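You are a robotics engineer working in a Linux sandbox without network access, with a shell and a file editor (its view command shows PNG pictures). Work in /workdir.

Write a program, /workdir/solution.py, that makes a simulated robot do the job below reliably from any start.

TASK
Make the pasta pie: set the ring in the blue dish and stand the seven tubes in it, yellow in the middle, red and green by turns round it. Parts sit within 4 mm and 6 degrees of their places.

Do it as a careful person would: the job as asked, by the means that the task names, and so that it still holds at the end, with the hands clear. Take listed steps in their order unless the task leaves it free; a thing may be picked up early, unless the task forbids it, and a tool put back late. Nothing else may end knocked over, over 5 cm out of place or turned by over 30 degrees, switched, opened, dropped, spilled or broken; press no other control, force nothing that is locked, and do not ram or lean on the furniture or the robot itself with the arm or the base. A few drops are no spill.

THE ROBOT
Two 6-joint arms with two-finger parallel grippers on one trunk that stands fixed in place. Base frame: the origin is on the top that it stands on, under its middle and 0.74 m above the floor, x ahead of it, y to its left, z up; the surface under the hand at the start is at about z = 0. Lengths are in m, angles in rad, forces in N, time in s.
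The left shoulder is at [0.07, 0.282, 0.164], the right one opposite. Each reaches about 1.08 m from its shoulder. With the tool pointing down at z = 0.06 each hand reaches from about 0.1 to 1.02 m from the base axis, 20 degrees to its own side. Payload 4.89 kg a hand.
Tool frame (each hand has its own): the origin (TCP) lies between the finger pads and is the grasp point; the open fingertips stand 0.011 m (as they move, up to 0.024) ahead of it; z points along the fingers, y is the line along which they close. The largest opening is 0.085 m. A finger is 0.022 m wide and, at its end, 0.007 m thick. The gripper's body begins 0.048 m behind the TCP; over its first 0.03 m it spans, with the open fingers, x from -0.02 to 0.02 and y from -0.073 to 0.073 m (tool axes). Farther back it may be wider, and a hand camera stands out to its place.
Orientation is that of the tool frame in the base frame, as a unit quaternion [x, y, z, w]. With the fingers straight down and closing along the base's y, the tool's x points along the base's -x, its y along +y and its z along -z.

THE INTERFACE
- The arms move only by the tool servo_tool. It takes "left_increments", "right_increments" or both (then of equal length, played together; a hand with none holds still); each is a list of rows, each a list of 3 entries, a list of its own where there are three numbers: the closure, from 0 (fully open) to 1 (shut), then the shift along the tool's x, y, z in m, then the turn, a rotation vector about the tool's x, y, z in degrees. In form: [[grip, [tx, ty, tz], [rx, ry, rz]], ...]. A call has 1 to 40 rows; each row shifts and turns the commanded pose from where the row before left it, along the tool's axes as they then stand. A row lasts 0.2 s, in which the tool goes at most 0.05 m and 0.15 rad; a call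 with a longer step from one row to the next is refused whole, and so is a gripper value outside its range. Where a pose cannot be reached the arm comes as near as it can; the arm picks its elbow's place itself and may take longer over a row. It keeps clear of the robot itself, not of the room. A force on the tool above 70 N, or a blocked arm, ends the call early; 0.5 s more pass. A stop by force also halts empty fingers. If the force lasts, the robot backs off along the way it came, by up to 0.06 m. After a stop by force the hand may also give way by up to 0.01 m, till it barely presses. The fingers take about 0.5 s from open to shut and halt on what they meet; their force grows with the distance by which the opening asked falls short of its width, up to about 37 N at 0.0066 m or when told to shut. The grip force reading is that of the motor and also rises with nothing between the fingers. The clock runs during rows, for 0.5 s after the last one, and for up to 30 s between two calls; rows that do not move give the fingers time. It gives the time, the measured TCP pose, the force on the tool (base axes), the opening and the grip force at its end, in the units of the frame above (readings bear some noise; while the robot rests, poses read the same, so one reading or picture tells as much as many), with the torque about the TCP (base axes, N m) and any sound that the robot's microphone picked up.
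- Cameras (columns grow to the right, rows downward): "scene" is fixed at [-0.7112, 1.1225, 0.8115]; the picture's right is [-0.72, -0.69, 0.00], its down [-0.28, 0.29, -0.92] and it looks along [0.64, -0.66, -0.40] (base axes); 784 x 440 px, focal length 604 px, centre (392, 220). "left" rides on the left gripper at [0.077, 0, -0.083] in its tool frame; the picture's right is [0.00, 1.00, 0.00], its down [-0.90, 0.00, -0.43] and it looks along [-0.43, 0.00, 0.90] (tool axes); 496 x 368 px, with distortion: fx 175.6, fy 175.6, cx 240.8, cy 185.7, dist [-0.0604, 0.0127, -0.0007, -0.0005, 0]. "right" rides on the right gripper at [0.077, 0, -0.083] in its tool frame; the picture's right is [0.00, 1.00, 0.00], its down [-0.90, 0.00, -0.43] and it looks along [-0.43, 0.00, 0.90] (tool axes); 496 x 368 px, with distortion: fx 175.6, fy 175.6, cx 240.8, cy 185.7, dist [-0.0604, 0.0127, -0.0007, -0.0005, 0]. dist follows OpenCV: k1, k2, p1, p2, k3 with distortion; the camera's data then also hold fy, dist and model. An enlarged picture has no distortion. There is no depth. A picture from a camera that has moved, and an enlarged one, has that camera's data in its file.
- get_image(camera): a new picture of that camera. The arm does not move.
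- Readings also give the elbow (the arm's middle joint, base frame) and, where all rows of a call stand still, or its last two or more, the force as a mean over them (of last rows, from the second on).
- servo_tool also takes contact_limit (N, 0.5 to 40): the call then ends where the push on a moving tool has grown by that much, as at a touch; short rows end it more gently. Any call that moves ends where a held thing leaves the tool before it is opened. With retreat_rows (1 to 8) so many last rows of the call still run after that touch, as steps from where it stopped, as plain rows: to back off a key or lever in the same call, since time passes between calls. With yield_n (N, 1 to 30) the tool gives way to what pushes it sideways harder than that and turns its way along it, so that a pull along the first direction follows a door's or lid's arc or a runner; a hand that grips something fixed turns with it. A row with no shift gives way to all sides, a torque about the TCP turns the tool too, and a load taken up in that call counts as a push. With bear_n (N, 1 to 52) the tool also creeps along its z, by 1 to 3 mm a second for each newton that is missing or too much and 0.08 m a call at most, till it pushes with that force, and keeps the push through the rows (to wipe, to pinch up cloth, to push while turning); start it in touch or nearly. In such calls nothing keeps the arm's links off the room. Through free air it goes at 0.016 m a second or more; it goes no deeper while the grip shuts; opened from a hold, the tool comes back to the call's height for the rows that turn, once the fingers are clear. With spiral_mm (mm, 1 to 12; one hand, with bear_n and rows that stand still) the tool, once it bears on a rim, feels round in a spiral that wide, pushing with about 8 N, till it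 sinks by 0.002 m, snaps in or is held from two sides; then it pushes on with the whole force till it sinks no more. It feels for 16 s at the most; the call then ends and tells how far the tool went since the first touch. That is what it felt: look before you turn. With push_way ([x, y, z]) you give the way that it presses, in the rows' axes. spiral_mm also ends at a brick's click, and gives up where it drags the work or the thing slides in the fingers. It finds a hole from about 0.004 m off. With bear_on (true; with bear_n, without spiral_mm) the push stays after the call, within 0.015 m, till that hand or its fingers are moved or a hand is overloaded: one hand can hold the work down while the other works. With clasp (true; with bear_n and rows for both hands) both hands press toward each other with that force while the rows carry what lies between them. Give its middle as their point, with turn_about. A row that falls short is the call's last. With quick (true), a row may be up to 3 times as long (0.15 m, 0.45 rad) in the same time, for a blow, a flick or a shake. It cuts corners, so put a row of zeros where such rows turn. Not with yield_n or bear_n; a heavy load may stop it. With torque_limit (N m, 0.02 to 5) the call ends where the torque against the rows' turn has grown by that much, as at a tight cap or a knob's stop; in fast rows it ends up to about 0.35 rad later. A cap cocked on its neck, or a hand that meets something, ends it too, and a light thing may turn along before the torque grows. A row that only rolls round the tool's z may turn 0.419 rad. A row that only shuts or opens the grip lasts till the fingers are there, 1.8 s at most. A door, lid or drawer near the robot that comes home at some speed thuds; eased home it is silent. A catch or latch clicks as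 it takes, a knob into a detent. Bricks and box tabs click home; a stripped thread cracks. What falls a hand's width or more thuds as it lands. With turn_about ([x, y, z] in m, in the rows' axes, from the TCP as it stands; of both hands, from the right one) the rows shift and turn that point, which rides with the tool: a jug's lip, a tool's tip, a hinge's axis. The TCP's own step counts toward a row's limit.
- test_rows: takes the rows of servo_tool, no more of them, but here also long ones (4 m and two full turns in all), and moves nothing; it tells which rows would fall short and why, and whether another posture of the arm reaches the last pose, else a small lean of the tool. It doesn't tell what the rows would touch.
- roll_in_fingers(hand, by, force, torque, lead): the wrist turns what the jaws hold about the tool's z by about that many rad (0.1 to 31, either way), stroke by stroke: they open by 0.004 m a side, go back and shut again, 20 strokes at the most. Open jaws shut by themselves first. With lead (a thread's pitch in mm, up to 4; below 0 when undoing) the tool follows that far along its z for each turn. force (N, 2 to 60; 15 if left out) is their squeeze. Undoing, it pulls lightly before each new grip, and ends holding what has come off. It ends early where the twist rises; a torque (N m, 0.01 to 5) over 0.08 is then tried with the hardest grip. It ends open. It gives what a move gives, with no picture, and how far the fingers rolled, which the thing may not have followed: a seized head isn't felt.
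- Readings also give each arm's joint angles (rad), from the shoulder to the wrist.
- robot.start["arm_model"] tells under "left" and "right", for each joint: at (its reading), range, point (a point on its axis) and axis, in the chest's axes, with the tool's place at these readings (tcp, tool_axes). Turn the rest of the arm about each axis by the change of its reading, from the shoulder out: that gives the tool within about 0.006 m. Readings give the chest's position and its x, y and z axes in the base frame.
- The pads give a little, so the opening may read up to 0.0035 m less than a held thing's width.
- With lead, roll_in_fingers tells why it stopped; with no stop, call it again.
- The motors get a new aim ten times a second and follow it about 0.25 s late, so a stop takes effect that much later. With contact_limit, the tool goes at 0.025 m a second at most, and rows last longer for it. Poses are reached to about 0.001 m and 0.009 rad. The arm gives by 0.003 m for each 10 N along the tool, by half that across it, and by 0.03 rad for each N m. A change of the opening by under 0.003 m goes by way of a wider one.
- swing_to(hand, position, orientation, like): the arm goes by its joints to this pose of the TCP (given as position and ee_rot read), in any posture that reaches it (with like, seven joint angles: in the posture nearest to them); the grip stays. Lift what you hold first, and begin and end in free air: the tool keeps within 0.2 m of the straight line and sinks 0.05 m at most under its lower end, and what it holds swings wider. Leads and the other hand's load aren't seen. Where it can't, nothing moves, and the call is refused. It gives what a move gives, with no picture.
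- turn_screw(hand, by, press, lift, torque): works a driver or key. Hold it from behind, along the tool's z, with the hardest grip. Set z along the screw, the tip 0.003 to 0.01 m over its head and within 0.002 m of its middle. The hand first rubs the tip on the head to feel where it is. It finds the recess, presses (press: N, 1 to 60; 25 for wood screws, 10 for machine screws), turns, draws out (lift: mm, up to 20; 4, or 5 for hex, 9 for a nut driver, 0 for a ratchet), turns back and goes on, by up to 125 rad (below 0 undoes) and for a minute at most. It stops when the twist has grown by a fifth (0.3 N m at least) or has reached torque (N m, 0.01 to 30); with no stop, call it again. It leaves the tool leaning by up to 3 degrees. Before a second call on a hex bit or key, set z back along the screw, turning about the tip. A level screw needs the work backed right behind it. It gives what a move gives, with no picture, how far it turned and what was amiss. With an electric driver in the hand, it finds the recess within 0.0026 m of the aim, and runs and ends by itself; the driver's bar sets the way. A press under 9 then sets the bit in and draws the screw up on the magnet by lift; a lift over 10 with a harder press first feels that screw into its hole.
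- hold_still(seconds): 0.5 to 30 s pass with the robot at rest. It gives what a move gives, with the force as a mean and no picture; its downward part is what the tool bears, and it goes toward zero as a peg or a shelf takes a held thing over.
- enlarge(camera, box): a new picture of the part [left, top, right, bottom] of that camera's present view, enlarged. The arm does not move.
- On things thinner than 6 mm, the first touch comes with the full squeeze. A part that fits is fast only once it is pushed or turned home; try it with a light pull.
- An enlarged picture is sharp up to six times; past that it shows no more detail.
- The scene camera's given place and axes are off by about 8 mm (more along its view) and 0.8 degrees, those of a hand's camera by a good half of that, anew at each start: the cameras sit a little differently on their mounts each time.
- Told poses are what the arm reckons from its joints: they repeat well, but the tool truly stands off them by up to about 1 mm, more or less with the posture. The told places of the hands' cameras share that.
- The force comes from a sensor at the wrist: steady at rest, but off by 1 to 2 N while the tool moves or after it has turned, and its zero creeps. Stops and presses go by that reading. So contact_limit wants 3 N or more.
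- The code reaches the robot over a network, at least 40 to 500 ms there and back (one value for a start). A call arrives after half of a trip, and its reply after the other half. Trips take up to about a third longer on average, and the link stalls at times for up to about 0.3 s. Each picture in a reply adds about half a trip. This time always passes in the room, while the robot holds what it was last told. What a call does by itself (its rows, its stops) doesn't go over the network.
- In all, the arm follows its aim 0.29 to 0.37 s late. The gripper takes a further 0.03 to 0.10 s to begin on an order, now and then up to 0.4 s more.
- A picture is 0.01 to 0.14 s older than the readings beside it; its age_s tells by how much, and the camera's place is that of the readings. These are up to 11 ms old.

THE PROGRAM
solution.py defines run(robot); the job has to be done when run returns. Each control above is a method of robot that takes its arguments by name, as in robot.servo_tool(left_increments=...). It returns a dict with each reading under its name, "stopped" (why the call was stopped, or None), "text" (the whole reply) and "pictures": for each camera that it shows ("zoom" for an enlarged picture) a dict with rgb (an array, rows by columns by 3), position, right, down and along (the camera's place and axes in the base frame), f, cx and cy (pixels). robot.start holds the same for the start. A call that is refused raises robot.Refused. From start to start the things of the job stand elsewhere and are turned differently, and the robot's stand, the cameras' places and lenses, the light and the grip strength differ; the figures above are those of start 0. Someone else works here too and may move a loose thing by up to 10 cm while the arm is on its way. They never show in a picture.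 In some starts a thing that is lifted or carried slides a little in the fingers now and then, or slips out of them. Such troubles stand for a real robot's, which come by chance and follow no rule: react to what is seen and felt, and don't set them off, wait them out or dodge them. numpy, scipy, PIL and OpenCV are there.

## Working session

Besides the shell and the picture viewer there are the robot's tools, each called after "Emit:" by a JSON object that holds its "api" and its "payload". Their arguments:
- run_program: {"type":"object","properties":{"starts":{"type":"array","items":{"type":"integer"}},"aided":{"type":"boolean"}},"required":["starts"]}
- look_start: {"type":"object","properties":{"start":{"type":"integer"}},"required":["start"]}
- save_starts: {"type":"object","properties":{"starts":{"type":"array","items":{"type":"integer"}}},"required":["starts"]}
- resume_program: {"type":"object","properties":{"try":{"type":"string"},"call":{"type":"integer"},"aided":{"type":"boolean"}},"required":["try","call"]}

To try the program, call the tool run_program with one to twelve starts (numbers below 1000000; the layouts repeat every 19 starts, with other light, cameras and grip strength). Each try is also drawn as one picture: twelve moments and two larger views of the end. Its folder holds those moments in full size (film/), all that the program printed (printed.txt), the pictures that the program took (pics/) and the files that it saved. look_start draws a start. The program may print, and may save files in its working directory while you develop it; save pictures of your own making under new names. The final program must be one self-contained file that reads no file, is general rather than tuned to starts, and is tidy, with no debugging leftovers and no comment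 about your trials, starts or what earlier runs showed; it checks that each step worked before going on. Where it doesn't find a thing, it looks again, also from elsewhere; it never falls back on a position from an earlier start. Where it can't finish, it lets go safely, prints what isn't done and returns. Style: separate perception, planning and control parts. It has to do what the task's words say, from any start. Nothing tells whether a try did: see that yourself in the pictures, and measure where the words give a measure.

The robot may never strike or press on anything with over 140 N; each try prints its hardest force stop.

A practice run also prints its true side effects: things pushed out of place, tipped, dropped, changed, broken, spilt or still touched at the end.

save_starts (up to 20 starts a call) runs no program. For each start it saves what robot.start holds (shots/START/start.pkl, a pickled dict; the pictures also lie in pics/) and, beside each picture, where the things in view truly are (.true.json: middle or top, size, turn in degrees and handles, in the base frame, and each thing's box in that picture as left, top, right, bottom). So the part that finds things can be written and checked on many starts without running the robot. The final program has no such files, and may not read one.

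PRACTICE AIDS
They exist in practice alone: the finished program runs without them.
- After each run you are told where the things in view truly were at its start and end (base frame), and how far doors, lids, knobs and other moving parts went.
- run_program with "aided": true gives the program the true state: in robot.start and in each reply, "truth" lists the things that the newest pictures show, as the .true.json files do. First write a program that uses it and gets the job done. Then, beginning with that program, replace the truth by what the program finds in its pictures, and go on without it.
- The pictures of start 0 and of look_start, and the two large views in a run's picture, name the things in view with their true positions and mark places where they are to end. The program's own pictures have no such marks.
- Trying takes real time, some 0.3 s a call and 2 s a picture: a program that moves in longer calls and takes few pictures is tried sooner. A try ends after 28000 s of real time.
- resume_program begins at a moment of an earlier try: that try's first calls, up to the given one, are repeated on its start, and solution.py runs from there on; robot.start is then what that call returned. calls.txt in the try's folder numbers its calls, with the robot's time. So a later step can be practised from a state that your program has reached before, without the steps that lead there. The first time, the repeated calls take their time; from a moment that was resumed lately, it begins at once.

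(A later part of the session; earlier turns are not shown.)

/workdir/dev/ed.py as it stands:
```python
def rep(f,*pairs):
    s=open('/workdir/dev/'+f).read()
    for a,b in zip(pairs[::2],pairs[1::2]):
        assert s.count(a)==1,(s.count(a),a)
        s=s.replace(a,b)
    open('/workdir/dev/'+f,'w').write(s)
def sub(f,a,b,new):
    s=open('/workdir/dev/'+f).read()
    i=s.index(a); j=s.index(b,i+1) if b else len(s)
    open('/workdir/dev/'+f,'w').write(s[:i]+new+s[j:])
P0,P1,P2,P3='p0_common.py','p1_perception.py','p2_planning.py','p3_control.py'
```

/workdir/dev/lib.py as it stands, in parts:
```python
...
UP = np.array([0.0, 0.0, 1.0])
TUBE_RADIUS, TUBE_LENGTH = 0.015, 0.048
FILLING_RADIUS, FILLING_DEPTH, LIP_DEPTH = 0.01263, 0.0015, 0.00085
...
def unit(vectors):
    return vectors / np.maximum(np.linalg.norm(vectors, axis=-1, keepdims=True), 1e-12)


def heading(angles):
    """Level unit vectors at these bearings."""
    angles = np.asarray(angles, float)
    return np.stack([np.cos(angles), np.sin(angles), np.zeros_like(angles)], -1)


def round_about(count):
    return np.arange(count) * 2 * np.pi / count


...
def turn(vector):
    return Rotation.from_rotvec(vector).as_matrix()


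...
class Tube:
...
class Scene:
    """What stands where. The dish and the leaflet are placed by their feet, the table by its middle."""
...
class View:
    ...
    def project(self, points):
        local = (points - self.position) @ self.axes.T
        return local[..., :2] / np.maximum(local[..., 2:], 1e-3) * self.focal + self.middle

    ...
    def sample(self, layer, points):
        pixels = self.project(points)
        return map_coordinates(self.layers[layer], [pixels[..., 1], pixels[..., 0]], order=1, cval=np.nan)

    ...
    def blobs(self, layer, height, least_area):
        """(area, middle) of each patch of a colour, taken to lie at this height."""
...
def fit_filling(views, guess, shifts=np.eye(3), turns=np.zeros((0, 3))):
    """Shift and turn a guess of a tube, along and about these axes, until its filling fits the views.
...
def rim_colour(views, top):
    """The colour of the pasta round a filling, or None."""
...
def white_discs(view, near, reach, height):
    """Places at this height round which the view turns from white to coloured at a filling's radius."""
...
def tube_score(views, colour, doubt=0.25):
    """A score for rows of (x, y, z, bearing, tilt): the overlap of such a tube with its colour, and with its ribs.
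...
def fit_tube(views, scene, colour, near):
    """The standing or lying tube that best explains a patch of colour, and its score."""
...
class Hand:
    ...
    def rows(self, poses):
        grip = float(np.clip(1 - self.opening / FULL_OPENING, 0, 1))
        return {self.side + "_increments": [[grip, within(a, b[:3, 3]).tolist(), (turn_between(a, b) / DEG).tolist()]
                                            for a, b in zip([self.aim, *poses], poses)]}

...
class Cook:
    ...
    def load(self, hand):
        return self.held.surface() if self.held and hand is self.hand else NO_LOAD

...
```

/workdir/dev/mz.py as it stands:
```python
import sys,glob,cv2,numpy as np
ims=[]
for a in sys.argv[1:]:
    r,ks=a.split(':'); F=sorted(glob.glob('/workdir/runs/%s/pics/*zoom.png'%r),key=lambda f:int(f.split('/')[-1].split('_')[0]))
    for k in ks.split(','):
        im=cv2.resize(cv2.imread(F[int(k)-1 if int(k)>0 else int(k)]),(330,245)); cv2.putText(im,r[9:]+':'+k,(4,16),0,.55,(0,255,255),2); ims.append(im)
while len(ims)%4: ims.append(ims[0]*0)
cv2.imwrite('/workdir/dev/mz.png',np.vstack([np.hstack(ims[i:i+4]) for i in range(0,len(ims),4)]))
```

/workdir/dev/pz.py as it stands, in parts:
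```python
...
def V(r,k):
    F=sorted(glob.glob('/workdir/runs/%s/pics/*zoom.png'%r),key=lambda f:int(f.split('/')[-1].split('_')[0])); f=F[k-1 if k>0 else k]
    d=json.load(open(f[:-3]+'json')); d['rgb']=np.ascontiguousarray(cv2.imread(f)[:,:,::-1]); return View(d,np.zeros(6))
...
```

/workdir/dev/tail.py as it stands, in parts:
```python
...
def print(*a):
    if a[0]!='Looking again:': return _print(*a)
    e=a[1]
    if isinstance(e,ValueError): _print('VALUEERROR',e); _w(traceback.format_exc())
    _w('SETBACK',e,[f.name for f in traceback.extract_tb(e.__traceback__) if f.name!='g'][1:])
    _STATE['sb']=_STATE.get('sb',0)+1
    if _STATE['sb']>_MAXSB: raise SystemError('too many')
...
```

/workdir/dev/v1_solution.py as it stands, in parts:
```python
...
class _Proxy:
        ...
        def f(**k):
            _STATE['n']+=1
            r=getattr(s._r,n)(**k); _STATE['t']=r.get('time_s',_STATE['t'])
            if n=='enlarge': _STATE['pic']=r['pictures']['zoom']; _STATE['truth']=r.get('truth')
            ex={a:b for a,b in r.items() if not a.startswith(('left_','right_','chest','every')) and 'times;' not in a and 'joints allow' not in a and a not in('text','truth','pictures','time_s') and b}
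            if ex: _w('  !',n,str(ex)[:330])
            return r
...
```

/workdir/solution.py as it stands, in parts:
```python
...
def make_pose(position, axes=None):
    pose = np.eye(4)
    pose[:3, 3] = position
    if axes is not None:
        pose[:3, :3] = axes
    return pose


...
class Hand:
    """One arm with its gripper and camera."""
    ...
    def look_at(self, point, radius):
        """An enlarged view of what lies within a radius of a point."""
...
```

```bash
cd /workdir/dev; python3 mz.py 028_start301:-24,-23,-22,-21,-20,-19,-18,-17,-16,-15,-14,-13,-12,-11,-10,-9,-8,-7,-6,-5,-4,-3,-2,-1; ls; cat /workdir/runs/028_start301/pics/875_zoom.json; cat tail.py; cat pz.py
```

```text
a.png
base.py
build.sh
cal1.py
cal2.py
calobs.pkl
cf_tail.py
chaos.sh
chaos2_tail.py
chaos_tail.py
col.py
collect.py
colours.pkl
d1.py
d2.py
data.py
drop_tail.py
e1.py
e2.py
e3.py
e4.py
e5.py
e6.py
e7.py
e8.py
e9.py
ed.py
f1.py
f2.py
f3.py
f4.py
f5.py
f6.py
f7.py
f8.py
f9.py
g1.py
g1_0.pkl
g1_1.pkl
g2.py
g3.py
g4.py
g5.py
h1.py
h2.py
h3.py
kin.py
lay.py
lay2.py
lib.py
lib_old.py
m0.png
m12.png
m6.png
mont.py
mounts.pkl
moved.py
mz.png
mz.py
o1
o1.txt
o2
o2.txt
p0_common.py
p1_perception.py
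p2_planning.py
p3_control.py
pocket_tail.py
pz.py
rect.py
ringdrop_tail.py
rl.py
sb.sh
st1.py
t1.py
t10.py
t11.py
t12.py
t13.py
t14.py
t2.py
t20.py
t21.py
t22.py
t23.py
t24.py
t3.py
t4.py
t5.py
t6.py
t7.py
t8.py
t9.py
tail.py
tr.sh
v1_solution.py
v2_solution.py
worlds.pkl
{"position": [0.3616, 0.3401, 0.4154], "right": [0.0005, 1.0, -0.0017], "down": [0.7261, 0.0008, 0.6877], "along": [0.6877, -0.0016, -0.7261], "f": 269.5, "cx": 72.5, "cy": 306.2, "age_s": 0.045}

# ---- DEV TAIL ----
import pickle, time, traceback
_LOG=[]; _F=None; _STATE={'t':0,'n':0,'truth':None}
np.set_printoptions(precision=1,suppress=True,linewidth=200)
def _w(*a):
    _F.write('%4d %6.1f '%(_STATE['n'],_STATE['t'])+' '.join(map(str,a))+'\n'); _F.flush()
def _d(x):
    if isinstance(x,Tube): return '%s%s t%.1f'%(x.colour[0],x.centre*1000,np.degrees(np.arccos(min(1,abs(x.axis[2])))))
    if isinstance(x,Ring): return 'ring%s b%.1f t%s'%(x.pose[:3,3]*1000,x.bearing/DEG,x.axis[:2]/DEG)
    if isinstance(x,Visit): return 'V(%s z%s x%s o%.0f c%.1f rp%.0f)'%(x.pose[:3,3]*1000,x.pose[:3,2],x.pose[:3,0],x.opening*1000,x.cost,x.rest_pitch/DEG)
    if isinstance(x,Hand): return x.side
    if isinstance(x,Scene): return 'table%s dish%s leaf%s %s boards%d\n        loose %s\n        in %s'%(_d(x.table),_d(x.dish),_d(x.leaflet),_d(x.ring),len(x.boards),_d(x.loose),_d(x.in_dish))
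    if isinstance(x,np.ndarray): return str(x[:3,3]*1000) if x.shape==(4,4) else str(x*1000) if x.size<7 else '.'
    if isinstance(x,(list,tuple)): return '['+', '.join(_d(i) for i in x[:8])+']'
    if isinstance(x,View): return 'v%s'%getattr(x,'n','')
    if isinstance(x,float): return '%.4f'%x
    if isinstance(x,(str,int,bool,np.bool_,Exception)) or x is None: return str(x)
    return '.'
def _trace(owner,name,after=None):
    f=owner[name] if isinstance(owner,dict) else getattr(owner,name)
    def g(*a,**k):
        t=time.process_time(); r=f(*a,**k)
        if name!='choose' or a[1]: _w(name,*[_d(x) for x in a if not isinstance(x,Cook)],'->',_d(r),after(*a) if after else '','(%.1fs)'%(time.process_time()-t) if time.process_time()-t>1 else ''); return r
    if isinstance(owner,dict): owner[name]=g
    else: setattr(owner,name,g)
class _Proxy:
    def __init__(s,r): s._r=r; s.start=r.start; s.Refused=r.Refused
    def __getattr__(s,n):
        def f(**k):
            _STATE['n']+=1
            r=getattr(s._r,n)(**k); _STATE['t']=r.get('time_s',_STATE['t'])
            if n=='enlarge': _STATE['pic']=r['pictures']['zoom']; _STATE['truth']=r.get('truth')
            ex={a:b for a,b in r.items() if not a.startswith(('left_','right_','chest','every','head')) and 'times;' not in a and 'stopped in' not in a and 'joints allow' not in a and a not in('text','truth','pictures','time_s') and b}
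            if ex: _w('  !',n,str(ex)[:330])
            return r
        return f
_look=Hand.look
def _look2(self,box):
    v=_look(self,box); v.n=len(_LOG)
    who=[f.name for f in traceback.extract_stack() if hasattr(Cook,f.name)][-1]
    p=dict(_STATE['pic']); p['rgb']=None
    _LOG.append(dict(tag=who,call=_STATE['n'],hand=self.side,pose=self.pose,width=self.width,mount=self.mount.copy(),pic=p,truth=_STATE['truth']))
    return v
Hand.look=_look2
for _n in ('read_table','read_pie','fit_ring','fit_dish','way_into'):
    if _n in globals(): _trace(globals(),_n)
for _n in ('approach','look_closely','choose','set_down'): _trace(Cook,_n)
_trace(Cook,'look_at_held',lambda c:_d(c.held))
for _n in ('feel_to','set_opening'): _trace(Hand,_n,lambda h,*a:'at%s w%.1f F%s'%(_d(h.pose),h.width*1000,h.reading[h.side+'_contact_force']))
_print=print
def print(*a):
    if a[0]!='Looking again:': return _print(*a)
    e=a[1]
    if isinstance(e,ValueError): _print('VALUEERROR',e); _w(traceback.format_exc())
    _w('SETBACK',e,[f.name for f in traceback.extract_tb(e.__traceback__) if f.name!='g'][1:])
    _STATE['sb']=_STATE.get('sb',0)+1
    if _STATE['sb']>_MAXSB: raise SystemError('too many')
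_run=run
def run(robot):
    global _F
    _F=open('trace.txt','w')
    try: _run(_Proxy(robot))
    except Exception as e: _w(traceback.format_exc()); print('CRASH',repr(e)[:80])
    finally: pickle.dump(_LOG,open('log.pkl','wb')); print('setbacks',_STATE.get('sb',0))
import sys,glob,cv2,json
from lib import *
np.set_printoptions(precision=3,suppress=True)
def V(r,k):
    F=sorted(glob.glob('/workdir/runs/%s/pics/*zoom.png'%r),key=lambda f:int(f.split('/')[-1].split('_')[0])); f=F[k-1 if k>0 else k]
    d=json.load(open(f[:-3]+'json')); d['rgb']=np.ascontiguousarray(cv2.imread(f)[:,:,::-1]); return View(d,np.zeros(6))
if __name__=='__main__':
  for a in sys.argv[1:]:
    r,c,ks=a.split(':')
    for k in ks.split(','):
        v=V(r,int(k)); print(r,k,[p[:2] for a,p in v.blobs(c,.022,2.5e-4)][:4])
```

View /workdir/dev/mz.png

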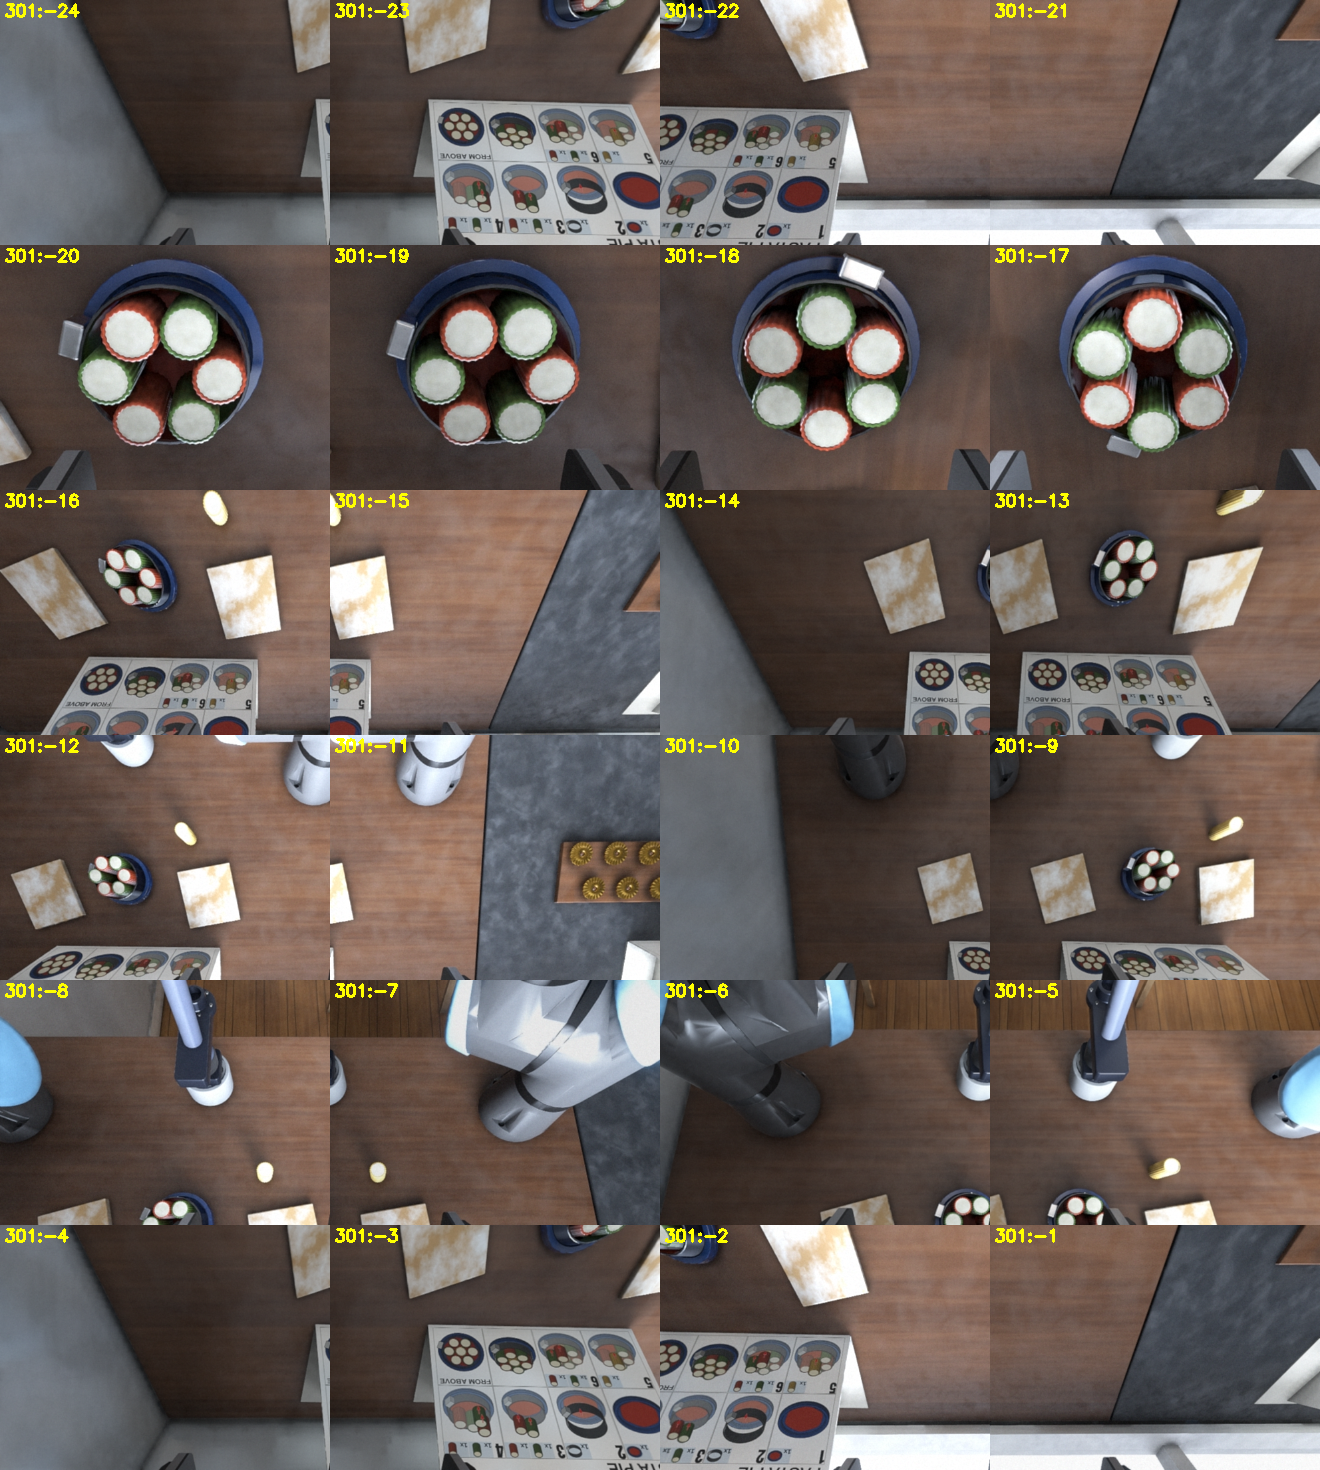

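```bash
cd /workdir/dev; cat > y1.py <<'P'
from pz import *
import glob
r='028_start301'
F=sorted(glob.glob('/workdir/runs/%s/pics/*zoom.png'%r),key=lambda f:int(f.split('/')[-1].split('_')[0]))
c=np.array([.208,.121,.024]); rows=[]
for k in (-16,-13,-12,-9,-8,-7,-5):
    v=V(r,k); im=cv2.imread(F[k]); p=v.project(c).astype(int)
    pad=lambda a:cv2.copyMakeBorder(a,60,60,60,60,0)[p[1]+10:p[1]+110,p[0]+10:p[0]+110]
    y=cv2.cvtColor((v.layers['yellow']*255).astype(np.uint8),cv2.COLOR_GRAY2BGR)
    rows.append(cv2.resize(np.vstack([pad(im),pad(y)]),None,fx=2,fy=2,interpolation=0))
    print(k,im.shape,[(round(a*1e4,2),p[:2]) for a,p in v.blobs('yellow',.022,.3e-4)][:4], tube_score([v],'yellow')(np.array([[*c,0,0]])))
    s=unit((v.position-c)*[1,1,0])
    for a in (-.9,-.4,0,.4,.9):
        q=c+turn(UP*a)@s*.015; px=v.project(q).round().astype(int)
        if px[1]>=0: print('    ',im[px[1],px[0],::-1],'h%.0f s%.2f'%(v.layers['hue'][px[1],px[0]],v.layers['saturation'][px[1],px[0]]),end='')
    print()
cv2.imwrite('a.png',np.hstack(rows))
P
python3 y1.py; cat data.py; ls /workdir /workdir/shots | head -60; ls /workdir/runs | wc -l
```

```text
-16 (369, 496, 3) [(np.float64(2.25), array([0.543, 0.109])), (np.float64(0.55), array([0.597, 0.054]))] [0.]
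     [251 252 252] h91 s0.00     [255 255 249] h60 s0.02     [255 251 207] h56 s0.18     [235 223 166] h50 s0.29     [108  85  63] h31 s0.40
-13 (369, 496, 3) [(np.float64(9.2), array([0.2  , 0.109])), (np.float64(2.31), array([0.531, 0.164])), (np.float64(0.73), array([0.584, 0.161]))] [0.201]
     [104  86  49] h41 s0.52     [198 176 116] h44 s0.43     [240 231 167] h52 s0.31     [133 120  80] h45 s0.39     [96 73 59] h24 s0.39
-12 (369, 496, 3) [(np.float64(0.89), array([0.214, 0.135]))] [0.053]
     [254 254 255] h71 s0.00     [255 255 243] h62 s0.05     [255 255 207] h59 s0.19     [223 201 128] h47 s0.42     [131 111  73] h39 s0.43
-9 (369, 496, 3) [(np.float64(8.34), array([0.198, 0.113])), (np.float64(1.07), array([0.524, 0.18 ]))] [0.195]
     [138 117  71] h41 s0.50     [191 172 112] h46 s0.41     [251 241 173] h52 s0.32     [234 226 169] h51 s0.30     [109  84  68] h25 s0.39
-8 (369, 496, 3) [] [0.]
     [255 254 207] h57 s0.18     [255 255 242] h60 s0.05     [255 255 249] h60 s0.02     [255 254 237] h50 s0.08     [208 199 181] h39 s0.13
-7 (369, 496, 3) [] [0.022]
     [209 197 130] h51 s0.36     [227 218 159] h52 s0.30     [229 225 175] h56 s0.23     [223 218 163] h54 s0.27     [155 148 110] h49 s0.30
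-5 (369, 496, 3) [(np.float64(5.73), array([0.2  , 0.112]))] [0.215]
     [120 100  60] h40 s0.52     [126 107  60] h42 s0.49     [240 222 155] h47 s0.37     [251 238 166] h51 s0.34     [104  81  66] h25 s0.37
import pickle,glob,numpy as np,cv2
def load(s): return pickle.load(open(glob.glob(f'/workdir/runs/00[56]_start{s}/log.pkl')[0],'rb'))
def montage(ims,cols,out='/workdir/dev/a.png',labels=None,scale=1):
    ims=[cv2.resize(np.ascontiguousarray(i if i.ndim==3 else np.dstack([i]*3)),None,fx=scale,fy=scale,interpolation=cv2.INTER_AREA) for i in ims]
    h=max(i.shape[0] for i in ims); w=max(i.shape[1] for i in ims)
    rows=-(-len(ims)//cols); M=np.zeros((rows*h,cols*w,3),np.uint8)
    for k,i in enumerate(ims):
        i=np.ascontiguousarray(i)
        if labels: cv2.putText(i,str(labels[k]),(3,12),0,0.45,(255,255,0),1)
        M[k//cols*h:k//cols*h+i.shape[0],k%cols*w:k%cols*w+i.shape[1]]=i
    cv2.imwrite(out,M[:,:,::-1])
COL=['yellow','red','green','red','green','red','green']
def things(L):
    T=L[0]['things']; tubes=[t for t in T if 'tube' in t['name']]
    key=lambda t:tuple(t['centre'])
    before=set()
    for e in L:
        o=[key(t) for t in e['truth'] if 'tube' in t['name']]
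        before|={(a,b) for i,a in enumerate(o) for b in o[i+1:]}
    for _ in range(3): before|={(a,d) for a,b in before for c,d in before if b==c}
    tubes.sort(key=lambda t:sum(1 for a,b in before if b==key(t)))
    for t,c in zip(tubes,COL): t['colour']=c
    g=lambda n:[t for t in T if n in t['name']]
    return dict(tubes=tubes,dish=g('dish')[0],ring=g('ring')[0],boards=g('board'),leaflet=g('leaflet')[0])
/workdir:
dev
pics
runs
shots
solution.py
start0

/workdir/shots:
0
1
10
11
12
13
14
15
16
17
18
19
2
3
4
5
6
7
8
9
146
```

View /workdir/dev/a.png

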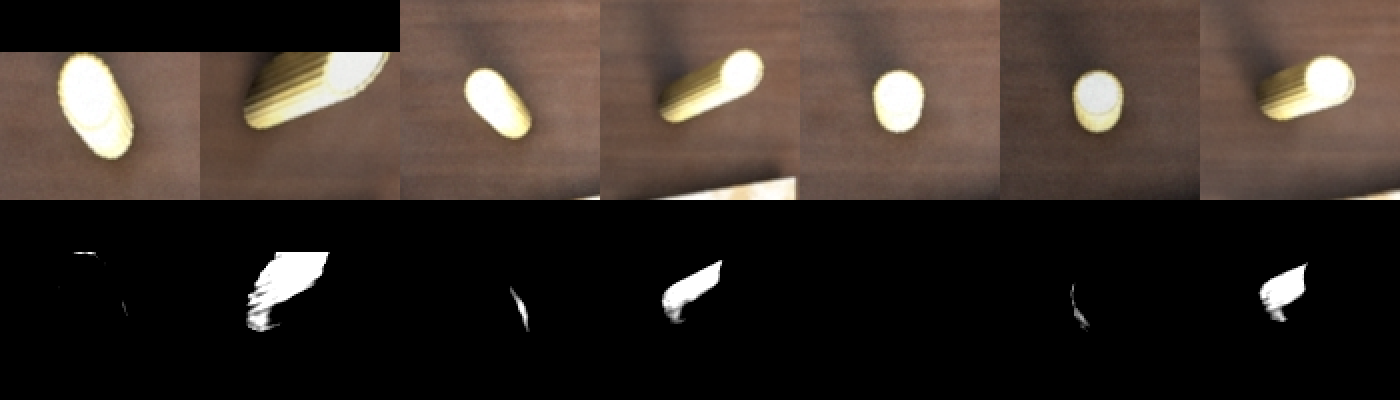

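```bash
cd /workdir/dev; cat > y2.py <<'P'
from pz import *
import glob
r='028_start301'
F=sorted(glob.glob('/workdir/runs/%s/pics/*zoom.png'%r),key=lambda f:int(f.split('/')[-1].split('_')[0]))
for k,f in enumerate(F[:110],1):
    d=json.load(open(f[:-3]+'json'))
    p=np.array(d['position']); 
    if p[2]<.3 and (np.hypot(p[0]-.208,p[1]-.121)<.11 or np.hypot(p[0]-.458,p[1]+.323)<.16): print(k,f[-14:],p,d['f'])
P
python3 y2.py; cat col.py; for f in e9.py h3.py g5.py; do echo "--- $f"; head -30 $f; done; ls /workdir/runs/*/log.pkl | wc -l; ls /workdir/runs | tr '\n' ' '; nproc
```

```text
11 s/033_zoom.png [0.225 0.032 0.223] 461.7
16 s/054_zoom.png [0.228 0.031 0.223] 454.7
53 s/224_zoom.png [0.15  0.113 0.217] 408.8
63 s/285_zoom.png [ 0.339 -0.341  0.177] 372.1
64 s/305_zoom.png [0.168 0.054 0.217] 409.0
110 s/467_zoom.png [ 0.426 -0.177  0.246] 445.2
from cal1 import *
M=pickle.load(open('mounts.pkl','rb'))
S={k:[] for k in ['red','green','yellow','table','board','cream']}
rng=np.random.default_rng(0)
for s in range(19):
    L=load(s); W=things(L)
    for e in L:
        if e['tag'] not in('parkz','tube'): continue
        p=e['pic']; m=M[s,e['hand']][:6]; im=cv2.GaussianBlur(p['rgb'].astype(np.float32),(0,0),1)
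        def samp(X):
            uv=np.round(proj(p,m,X)).astype(int); ok=(uv[:,0]>=0)&(uv[:,0]<496)&(uv[:,1]>=0)&(uv[:,1]<290)&((X-p['position'])@p['along']>0.05)
            return list(im[uv[ok,1],uv[ok,0]])
        for t in W['tubes']:
            c=np.array(t['centre']); v=p['position']-c
            if t['tilt']: X=c+[0,0,0.014]+rng.uniform(-.005,.005,(6,3))*[1,1,0]
            else:
                S['cream']+=samp(c[None]+[0,0,0.023])
                if np.hypot(*v[:2])<0.3*v[2]: continue
                v[2]=0; v/=np.linalg.norm(v); X=c+v*0.015+rng.uniform(-1,1,(6,1))*[0,0,0.012]+rng.uniform(-.007,.007,(6,1))*[-v[1],v[0],0]
            S[t['colour']]+=samp(X)
        X=rng.uniform([0.15,-0.5,0],[W['leaflet']['centre'][0]-0.15,0.42,0],(120,3))
        oth=np.array([t['centre'] for t in L[0]['things']])
        S['table']+=samp(X[np.linalg.norm(X[:,None,:2]-oth[None,:,:2],axis=2).min(1)>0.11])
        tb=np.array([t['centre'] for t in W['tubes']])
        for b in W['boards']:
            X=np.array(b['centre'])+rng.uniform(-.05,.05,(40,3))*[1,1,0]+[0,0,0.005]
            S['board']+=samp(X[np.linalg.norm(X[:,None,:2]-tb[None,:,:2],axis=2).min(1)>0.08])
pickle.dump(S,open('colours.pkl','wb'))
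cols=dict(table=(120,120,120),board=(0,200,255),cream=(255,0,255),red=(255,0,0),green=(0,200,0),yellow=(255,255,0))
A=np.zeros((600,800,3),np.uint8);B=A.copy()
for k,c in cols.items():
    v=np.array(S[k],np.float32); hsv=cv2.cvtColor(v[None]/255,cv2.COLOR_RGB2HSV)[0]; hsv[:,0]=(hsv[:,0]+60)%360-60
    print(k,len(v),np.round(np.percentile(hsv,[1,5,50,95,99],axis=0).T,2).tolist())
    for h,s,vv in hsv:
        cv2.circle(A,(int((h+20)*5),int(600-600*s)),1,c,-1)
        if k!='green': cv2.circle(B,(int(vv*790),int(600-600*s)),1,c,-1)
montage([A,B],2)
--- e9.py
from rl import *
ims=[];lab=[]
for d in sorted(glob.glob('/workdir/runs/016_*')):
    run=d.split('/')[-1]; L=load(run); M=[e for e in L if e['tag']=='_make' and L[e['n']-1]['tag']!='_make']
    for e in M:
        T=[t for t in e['truth'] if 'ring' in t['name']][0]
        ims.append(rgb(e)); lab.append('%s:%d t%d'%(run[-2:],e['n'],T['tilt']))
montage(ims,8,labels=lab,scale=.42)
--- h3.py
from h1 import *
res=[];prof=[]
for run in ('017_start52','017_start64','015_start32','015_start36','017_start59'):
    L=load(run); dish=np.array([t for c in L for t in (c['truth'] or []) if 'dish' in t['name']][0]['centre']); dish[2]=0
    for g in groups(L)[:9]:
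        R=[t for t in truth(g) if 'ring' in t['name'] and level_gap(t['centre'],dish)<.01 and t['tilt']==0]
        if not R: continue
        V=[view(e) for e in g]; sc=Scene(dish=fit_dish(V,dish)[0])
        sc.in_dish=find_standing(V,sc,dish,DISH_RADIUS); B=bare_views(V,sc.in_dish)
        r0,_=fit_rim(B,Ring(make_pose(sc.dish+UP*DISH_FLOOR)),.006,(1,1,1,1,1,0))
        E=[ring_edge(v,r0.top,r0.axis,.002) for v in B]
        f=lambda x:np.concatenate([off_circle(v,p,np.r_[x[:2],.042],x[2]) for v,p in zip(B,E)])
        x=robust_fit(f,np.r_[r0.top[:2],.048],.0004)
        f2=lambda x:np.concatenate([off_circle(v,p,x[:3],x[3]) for v,p in zip(B,E)])
        y=robust_fit(f2,np.r_[r0.top[:2],.042,.048],.0004)
        res.append([len(g),len(sc.in_dish),x[2]*1000,np.median(abs(f(x)))*1e4,y[2]*1000,y[3]*1000,np.median(abs(f2(y)))*1e4,*(r0.axis[:2]/DEG)])
        P=np.vstack([v.on_plane(p,UP*.042) for v,p in zip(B[:2],E[:2])])[:,:2]-x[:2]
        prof.append(np.c_[np.degrees(np.arctan2(P[:,1],P[:,0])),np.linalg.norm(P,axis=1)*1000])
res=np.array(res); print(res[::3]); print(res.mean(0)); P=np.vstack(prof)
print([(a,round(float(np.median(P[abs(P[:,0]-a)<10,1])),2)) for a in range(-170,180,20) if (abs(P[:,0]-a)<10).any()])
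--- g5.py
from g1 import *
import lib
vals=[]; bs=lib.blue_share; fr=lib.fit_rim; last=[]
def b(v,r): x=bs(v,r); vals.append((round(float(x),2),round(float(max(last)),2))); return x
def f(*a): r=fr(*a); last.append(r[1]); return r
lib.blue_share=b; lib.fit_rim=f
for i,(name,dish,c,T,S,C) in enumerate(cases()):
    last.clear()
    if level_gap(c,dish)<.1: fit_ring([view(e) for e in C],Scene(dish=dish),c+[.003,.003,-.003],.012)
print('true',sorted(vals)[-8:]); vals.clear(); n=0
for d in sum((sorted(glob.glob('/workdir/runs/%s*'%a)) for a in ('013','014','015')),[]):
    L=load(d.split('/')[-1]); dish=np.array([t for c in L for t in (c['truth'] or []) if 'dish' in t['name']][0]['centre']); dish[2]=0
    V=[view(e) for e in L if e['tag']=='inspect_pie'][:2] if 0 else [view(e) for e in [e for e in L if e['tag']=='inspect_pie'][:2]]
    for reach in (.006,.012): last.clear(); fit_ring(V,Scene(dish=dish),dish+UP*.025,reach); n+=1
print('false',n,sorted(vals))
102
002_start1 003_start17 004_start16 005_start0 005_start1 005_start2 005_start3 005_start4 005_start5 005_start6 005_start7 005_start8 005_start9 006_start10 006_start11 006_start12 006_start13 006_start14 006_start15 006_start16 006_start17 006_start18 007_start10 008_start1 008_start9 009_start1 009_start9 010_start19 010_start21 010_start22 010_start23 010_start24 010_start25 010_start26 010_start27 010_start29 010_start31 010_start32 010_start33 011_start19 012_start19 013_start19 013_start22 013_start23 013_start24 013_start26 013_start27 013_start31 013_start33 014_start27 014_start38 014_start39 014_start40 014_start41 014_start42 014_start44 014_start47 014_start48 014_start49 015_start32 015_start33 015_start34 015_start35 015_start36 015_start37 016_start57 016_start58 016_start59 016_start60 016_start63 016_start65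 016_start66 016_start68 017_start52 017_start57 017_start59 017_start61 017_start62 017_start64 018_start69 018_start70 018_start71 018_start73 018_start79 018_start84 019_start71 019_start77 019_start79 019_start82 020_start80 020_start89 020_start90 020_start92 021_start85 021_start86 021_start87 021_start90 021_start91 021_start93 021_start94 022_start107 022_start108 022_start109 022_start111 023_start109 024_start128 024_start90 025_start200 025_start201 025_start202 025_start203 025_start204 025_start205 025_start206 025_start207 025_start208 025_start209 025_start210 025_start211 026_start16180 026_start212 026_start213 026_start214 026_start215 026_start216 026_start217 026_start218 026_start27182 026_start31415 026_start57721 026_start70710 027_start128 027_start212 027_start213 028_start300 028_start301 028_start302 028_start303 028_start304 028_start305 028_start306 028_start307 028_start308 028_start309 028_start310 028_start311 2
```

```bash
cd /workdir/dev; python3 mz.py 028_start301:53,63,64,65,66,67,68,69; cat rl.py; grep -l "read_table\|find_tubes" *.py; cat e1.py; cat t1.py
```

```text
import pickle,glob,cv2,sys
from lib import *
from data import montage
np.set_printoptions(precision=1,suppress=True,linewidth=170)
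def load(run):
    d='/workdir/runs/'+run; L=pickle.load(open(d+'/log.pkl','rb')); F=sorted(glob.glob(d+'/pics/*zoom.png'),key=lambda f:int(f.split('/')[-1].split('_')[0]))
    assert len(F)==len(L),(len(F),len(L))
    for n,(e,f) in enumerate(zip(L,F)): e['file']=f; e['n']=n
    return L
def rgb(e): return np.ascontiguousarray(cv2.imread(e['file'])[:,:,::-1])
def view(e): return View(dict(e['pic'],rgb=rgb(e)),e['mount']).without([place(e['pose'],lattice(*b)) for b in hand_boxes(e['width'])[:7]])
if __name__=='__main__':
    L=load(sys.argv[1]); k=[int(a) for a in sys.argv[2:]]; montage([rgb(L[i]) for i in k],min(len(k),4),labels=k,scale=.75 if len(k)>3 else 1)
e4.py
kin.py
lib.py
lib_old.py
p1_perception.py
p3_control.py
t1.py
tail.py
v1_solution.py
v2_solution.py
from ed import *
sub(P1,'def fit_ring(','def clasp_bearing','''def fit_rim(views, guess, reach, freedoms, frame=None):
    """Move a guess of the ring until its rim fits these close views; None if it never does.

    `freedoms` tells which of the three shifts and three turns of a frame (that of its top, if none) are allowed.
    """
    def unpack(x):
        motion = np.asarray(freedoms) * x
        return Ring(frame @ make_pose(motion[:3], turn(motion[3:] / RING_RADIUS)) @ np.linalg.inv(frame) @ guess.pose)

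    def off_rim(x):
        ring = unpack(x)
        return np.concatenate([off_circle(view, pixels, ring.top, RING_RADIUS, ring.axis)
                               for view, pixels in zip(views, edges)])

    frame = make_pose(guess.top) if frame is None else frame
    x = np.zeros(6)
    for span, hold in ((reach, 0.5), (reach / 2, 0.25), (0.003, 0.08), (0.002, 0.02), (0.0015, 0.02)):
        edges = [ring_edge(view, unpack(x).top, unpack(x).axis, span) for view in views]
        x = robust_fit(lambda v: np.r_[off_rim(v), np.repeat(hold * v[2:], 16)], x, span / 4)
    fitting = np.sum(np.abs(off_rim(x)) < 0.0007)
    return unpack(x) if fitting >= max(0.6 * len(off_rim(x)), 35 * len(views)) else None


def wall_share(views, ring):
    """How much of this ring's wall looks dark, where the dish and the sauce do not."""
    wall = place(ring.pose, heading(round_about(60)) * RING_RADIUS + UP * RING_HEIGHT / 2)
    return mean_seen(np.hstack([1 - view.sample("blue", wall) - view.sample("red", wall) for view in views]))


def fit_ring(views, guess, reach, floor):
    """The ring near this guess, where it most likely lies flat on a floor of this height; None if it is not there."""
    ring = fit_rim(views, guess, reach, (1, 1, 1, 1, 1, 0))
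    if ring is None or wall_share(views, ring) < 0.0:
        return None
    if abs(ring.pose[2, 3] - floor) < 0.003 and ring.axis[2] > np.cos(3.5 * DEG):
        ring = fit_rim(views, Ring(make_pose(np.r_[ring.top[:2], floor])), 0.003, (1, 1, 0, 0, 0, 0)) or ring
    bearing = clasp_bearing(views, make_pose(ring.top, ring.pose[:3, :3]))
    return Ring(ring.pose @ make_pose(np.zeros(3), turn(UP * bearing)))


''')
import time,sys
from data import *
exec(open('p0_common.py').read()+open('p1_perception.py').read())
np.set_printoptions(precision=1,suppress=True,linewidth=170)
M=pickle.load(open('mounts.pkl','rb'))
vals=[]
_climb=climb
def climb(*a,**k):
    r=_climb(*a,**k); vals.append(round(r[1],2)); return r
def mk(s,e):
    h=e['hand']; tool=make_pose(e['st'][h+'_position'],Rotation.from_quat(e['st'][h+'_ee_rot']).as_matrix())
    return View(e['pic'],M[s,h][:6]).without([place(tool,lattice(*b)) for b in hand_boxes(e['st'][h+'_width'])[:7]])
if __name__=='__main__':
  for s in map(int,sys.argv[1:]):
    L=load(s); W=things(L); T=[time.time()]
    V=[mk(s,e) for e in L if e['tag']=='parkz']
    sc=Scene(); sc.table_sides=find_table_sides(V); sc.leaflet=find_leaflet(V); lv=vals[-1]; T.append(time.time())
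    V=without_leaflet(V,sc.leaflet)
    sc.dish=find_dish(V,sc); dv=vals[-1]; T.append(time.time())
    sc.boards=find_boards(V,sc); bv=vals[-4:]; T.append(time.time())
    ring=find_ring(V,sc); rv=vals[-1]; T.append(time.time())
    tubes=find_tubes(V,sc,lambda p:-0.1<p[0]<0.75 and sc.table_sides[0]<p[1]<sc.table_sides[1]+0.03); T.append(time.time())
    print(s,np.round(np.array(sc.table_sides)-W['dish']['centre'][1],2).tolist(),'leaf',lv,within(sc.leaflet,np.array(W['leaflet']['centre']))[:2]*1000,'dish',dv,'%.1f'%(level_gap(sc.dish,W['dish']['centre'])*1000),'boards',max(bv[:2]),max(bv[2:]),np.array([min(level_gap(b[:3,3],t['centre']) for t in W['boards'])*1000 for b in sc.boards]),'ring',rv,ring is not None and '%.1f'%(level_gap(ring[:3,3],W['ring']['centre'])*1000),np.diff(T))
    o=[]
    for t in tubes:
        g=min(W['tubes'],key=lambda g:level_gap(g['centre'],t.centre)); d=np.linalg.norm(g['centre']-t.centre)*1000
        o.append('%s%.2f/%.0f%s'%(t.colour[0],t.value,d,'' if (g['tilt']==0)==t.upright and g['colour']==t.colour else '!!'))
    print('    ',len(tubes),' '.join(o))
```

View /workdir/dev/mz.png

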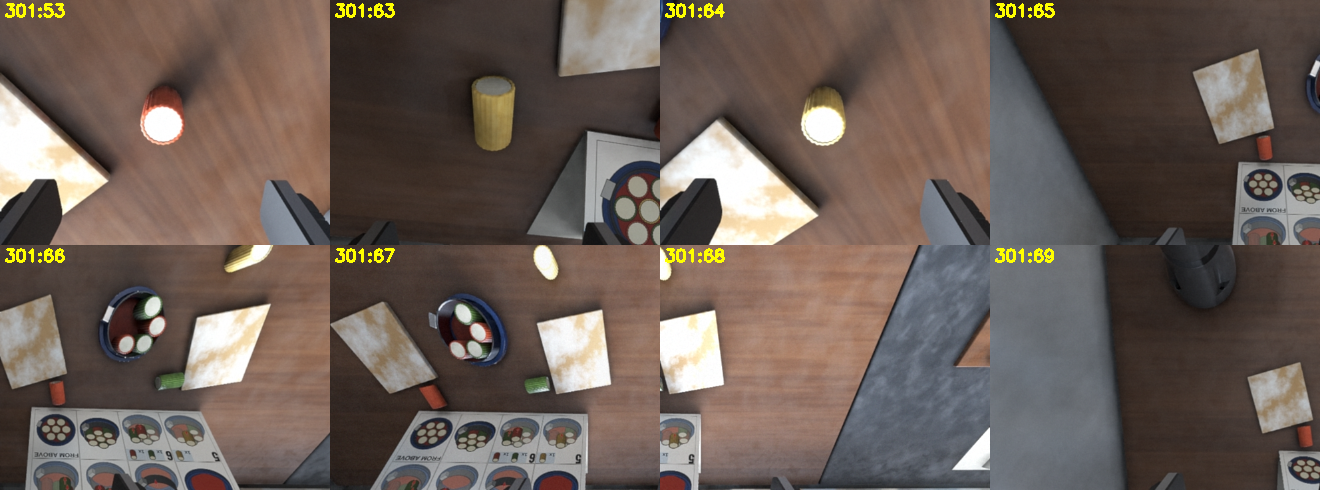

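```bash
cd /workdir/dev; cat > y3.py <<'P'
from pz import *
r='028_start301'
sc=Scene(dish=np.array([.305,-.039,0]))
for k,c,col in ((64,np.array([.208,.121,.024]),'yellow'),(53,np.array([.189,.178,.024]),'red')):
    v=V(r,k)
    for spot in list(white_discs(v,c,.11,TUBE_LENGTH+.006))+[c+UP*.024]:
        t,s=fit_filling([v],Tube('',spot-UP*.024)); 
        rim=t.top+heading(round_about(36))*(TUBE_RADIUS+FILLING_RADIUS)/2
        print(spot,t.centre,s,rim_colour([v],t.top),np.median(v.sample('hue',rim)),np.median(v.sample('saturation',rim)))
    for rad in (.0105,.012,.013,.0135,.014,.0145,.015,.016):
        rim=t.top+heading(round_about(36))*rad
        print(rad,[np.percentile(v.sample(l,rim),[10,50,90]) for l in ('whiteness','hue','saturation')])
    t,s=fit_tube([v],sc,col,c); print(t,s)
P
python3 y3.py
cat > y4.py <<'P'
# index of views with truth
from rl import *
import collections
n=collections.Counter()
for d in sorted(glob.glob('/workdir/runs/0[12]*/log.pkl')):
    run=d.split('/')[-2]
    try: L=load(run)
    except Exception as e: print(run,'bad'); continue
    for e in L:
        if e.get('truth'): n[e['tag']]+=1
print(n); print(L[0]['truth'][:3])
P
python3 y4.py
```

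```text
[0.205 0.112 0.054] [0.202 0.108 0.042] 0.8416666666666667 red 30.008099 0.3174739
[0.208 0.121 0.048] [0.203 0.11  0.037] 0.8 yellow 33.61445 0.30538285
0.0105 [array([ 82.871, 122.469, 127.432]), array([ 52.219,  57.481, 192.51 ]), array([0.001, 0.017, 0.153])]
0.012 [array([ 55.628,  93.925, 126.374]), array([32.889, 54.364, 61.552]), array([0.004, 0.111, 0.237])]
0.013 [array([ 27.208,  56.432, 109.799]), array([25.145, 46.596, 58.718]), array([0.07 , 0.249, 0.353])]
0.0135 [array([25.008, 30.966, 83.205]), array([23.24 , 39.803, 55.782]), array([0.168, 0.302, 0.388])]
0.014 [array([20.455, 30.93 , 56.09 ]), array([21.923, 30.752, 51.551]), array([0.249, 0.31 , 0.411])]
0.0145 [array([16.09 , 28.601, 37.052]), array([20.936, 25.067, 48.075]), array([0.277, 0.31 , 0.448])]
0.015 [array([ 6.467, 28.469, 33.669]), array([20.572, 22.94 , 44.749]), array([0.286, 0.313, 0.495])]
0.016 [array([ 2.861, 28.661, 33.879]), array([19.872, 21.893, 41.769]), array([0.282, 0.304, 0.516])]
Tube(colour='yellow', centre=array([0.205, 0.115, 0.024]), axis=array([0., 0., 1.])) 0.43217502955280984
[0.186 0.169 0.054] [0.185 0.171 0.025] 1.0 red 14.484432 0.5259547
[0.189 0.178 0.048] [0.185 0.171 0.025] 1.0 red 14.493151 0.5260093
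0.0105 [array([126.433, 127.078, 127.487]), array([  3.541,  50.361, 206.75 ]), array([0.001, 0.002, 0.004])]
0.012 [array([ 79.03 , 107.957, 120.711]), array([14.853, 19.972, 28.844]), array([0.03 , 0.084, 0.193])]
0.013 [array([30.029, 46.322, 61.416]), array([11.127, 14.961, 17.526]), array([0.3  , 0.366, 0.46 ])]
0.0135 [array([ 9.816, 26.477, 57.242]), array([10.678, 14.472, 19.269]), array([0.319, 0.479, 0.565])]
0.014 [array([ 2.188, 16.092, 75.684]), array([10.581, 14.535, 21.189]), array([0.234, 0.528, 0.611])]
0.0145 [array([-0.738, 15.898, 77.982]), array([10.455, 14.75 , 20.673]), array([0.199, 0.516, 0.634])]
0.015 [array([-1.402, 20.113, 56.048]), array([10.533, 15.601, 18.676]), array([0.236, 0.441, 0.643])]
0.016 [array([ 0.387, 25.101, 32.096]), array([ 9.997, 15.902, 19.453]), array([0.328, 0.367, 0.627])]
Tube(colour='red', centre=array([0.186, 0.171, 0.024]), axis=array([0., 0., 1.])) 0.5319991551811554
Counter({'survey': 3920, 'inspect_pie': 2078, 'look_at_held': 1063, 'look_closely': 1015, 'calibrate': 912, '_make': 231, 'set_ring': 66, 'insert': 25})
[{'name': 'baking ring', 'centre': [0.216, 0.276, 0.017], 'size': [0.112, 0.099, 0.034], 'yaw': -121.0, 'tilt': 0, 'foot_top_z': [0.0, 0.034]}, {'name': 'filled pasta tube', 'centre': [0.515, -0.303, 0.024], 'size': [0.03, 0.03, 0.048], 'yaw': 150.0, 'tilt': 0, 'foot_top_z': [0.0, 0.048]}, {'name': 'filled pasta tube', 'centre': [0.152, -0.008, 0.024], 'size': [0.03, 0.03, 0.048], 'yaw': -80.0, 'tilt': 0, 'foot_top_z': [0.0, 0.048]}]
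```

```bash
cd /workdir/dev; grep -n enlarge /workdir/runs/028_start301/calls.txt | sed -n 64,68p; cp ../solution.py v3_solution.py; cat > exp_tail.py <<'P'

def run(robot):
    class R:
        start=dict(robot.start); Refused=robot.Refused
        def __getattr__(s,n): return getattr(robot,n)
    r=R(); import pickle
    s0=pickle.load(open('/workdir/shots/0/start.pkl','rb')) if False else None
    rd=robot.hold_still(seconds=.5)
    for side in ('left','right'):
        if np.hypot(rd[side+'_position'][0]-.208,rd[side+'_position'][1]-.121)<.05: break
    h=Hand.__new__(Hand); h.robot,h.side,h.reading,h.mount=robot,side,rd,np.zeros(6)
    h.lens=robot.get_image(camera=side)['pictures'][side]
    h.camera=np.linalg.inv(h.pose)@make_pose(h.lens["position"], np.c_[h.lens["right"], h.lens["down"], h.lens["along"]])
    for rad in (.09,.06,.045,.035,.028,.022,.018): h.look_at(np.array([.205,.115,.048]),rad)
P
cat exp_tail.py >> ../solution.py
```

```text
266:266 453.0 s enlarge
269:269 457.5 s enlarge
270:270 457.7 s enlarge
273:273 460.4 s enlarge
274:274 460.6 s enlarge
```

Emit:
{"api": "resume_program", "payload": {"try": "028_start301", "call": 265}}

```text
start 301: the program ran to its end; ended at 456 s after 9 calls; force stops 0; side effects: none; picture: runs/029_start301/film.png
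truly, at the start (base frame, m): baking ring middle [0.425, 0.347, 0.017], turned -171.0 degrees; filled pasta tube middle [0.458, -0.323, 0.015], turned 98.0 degrees; filled pasta tube middle [0.189, 0.178, 0.024], turned 76.0 degrees; filled pasta tube middle [0.404, 0.071, 0.015], turned 9.0 degrees; filled pasta tube middle [0.305, -0.187, 0.034], turned 63.0 degrees; filled pasta tube middle [0.43, -0.176, 0.015], turned 100.0 degrees; leaflet middle [0.569, -0.03, 0.133], turned -91.0 degrees; floured board middle [0.34, -0.238, 0.005], turned -74.0 degrees; iron pie dish middle [0.305, -0.039, 0.009], turned -90.0 degrees; floured board middle [0.346, 0.162, 0.005], turned -80.0 degrees
truly, at the end (base frame, m): baking ring middle [0.304, -0.045, 0.025], turned -110.0 degrees; filled pasta tube middle [0.208, 0.121, 0.024], turned 57.0 degrees; filled pasta tube middle [0.305, -0.008, 0.032], turned 3.0 degrees; filled pasta tube middle [0.404, 0.071, 0.015], turned 9.0 degrees; filled pasta tube middle [0.333, -0.056, 0.032], turned 52.0 degrees; filled pasta tube middle [0.278, -0.024, 0.032], turned 31.0 degrees; filled pasta tube middle [0.43, -0.176, 0.015], turned 100.0 degrees; filled pasta tube middle [0.332, -0.023, 0.032], turned 34.0 degrees; floured board middle [0.346, 0.162, 0.005], turned -80.0 degrees; iron pie dish middle [0.305, -0.039, 0.009], turned -90.0 degrees; leaflet middle [0.569, -0.03, 0.133], turned -91.0 degrees; floured board middle [0.34, -0.238, 0.005], turned -74.0 degrees
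```

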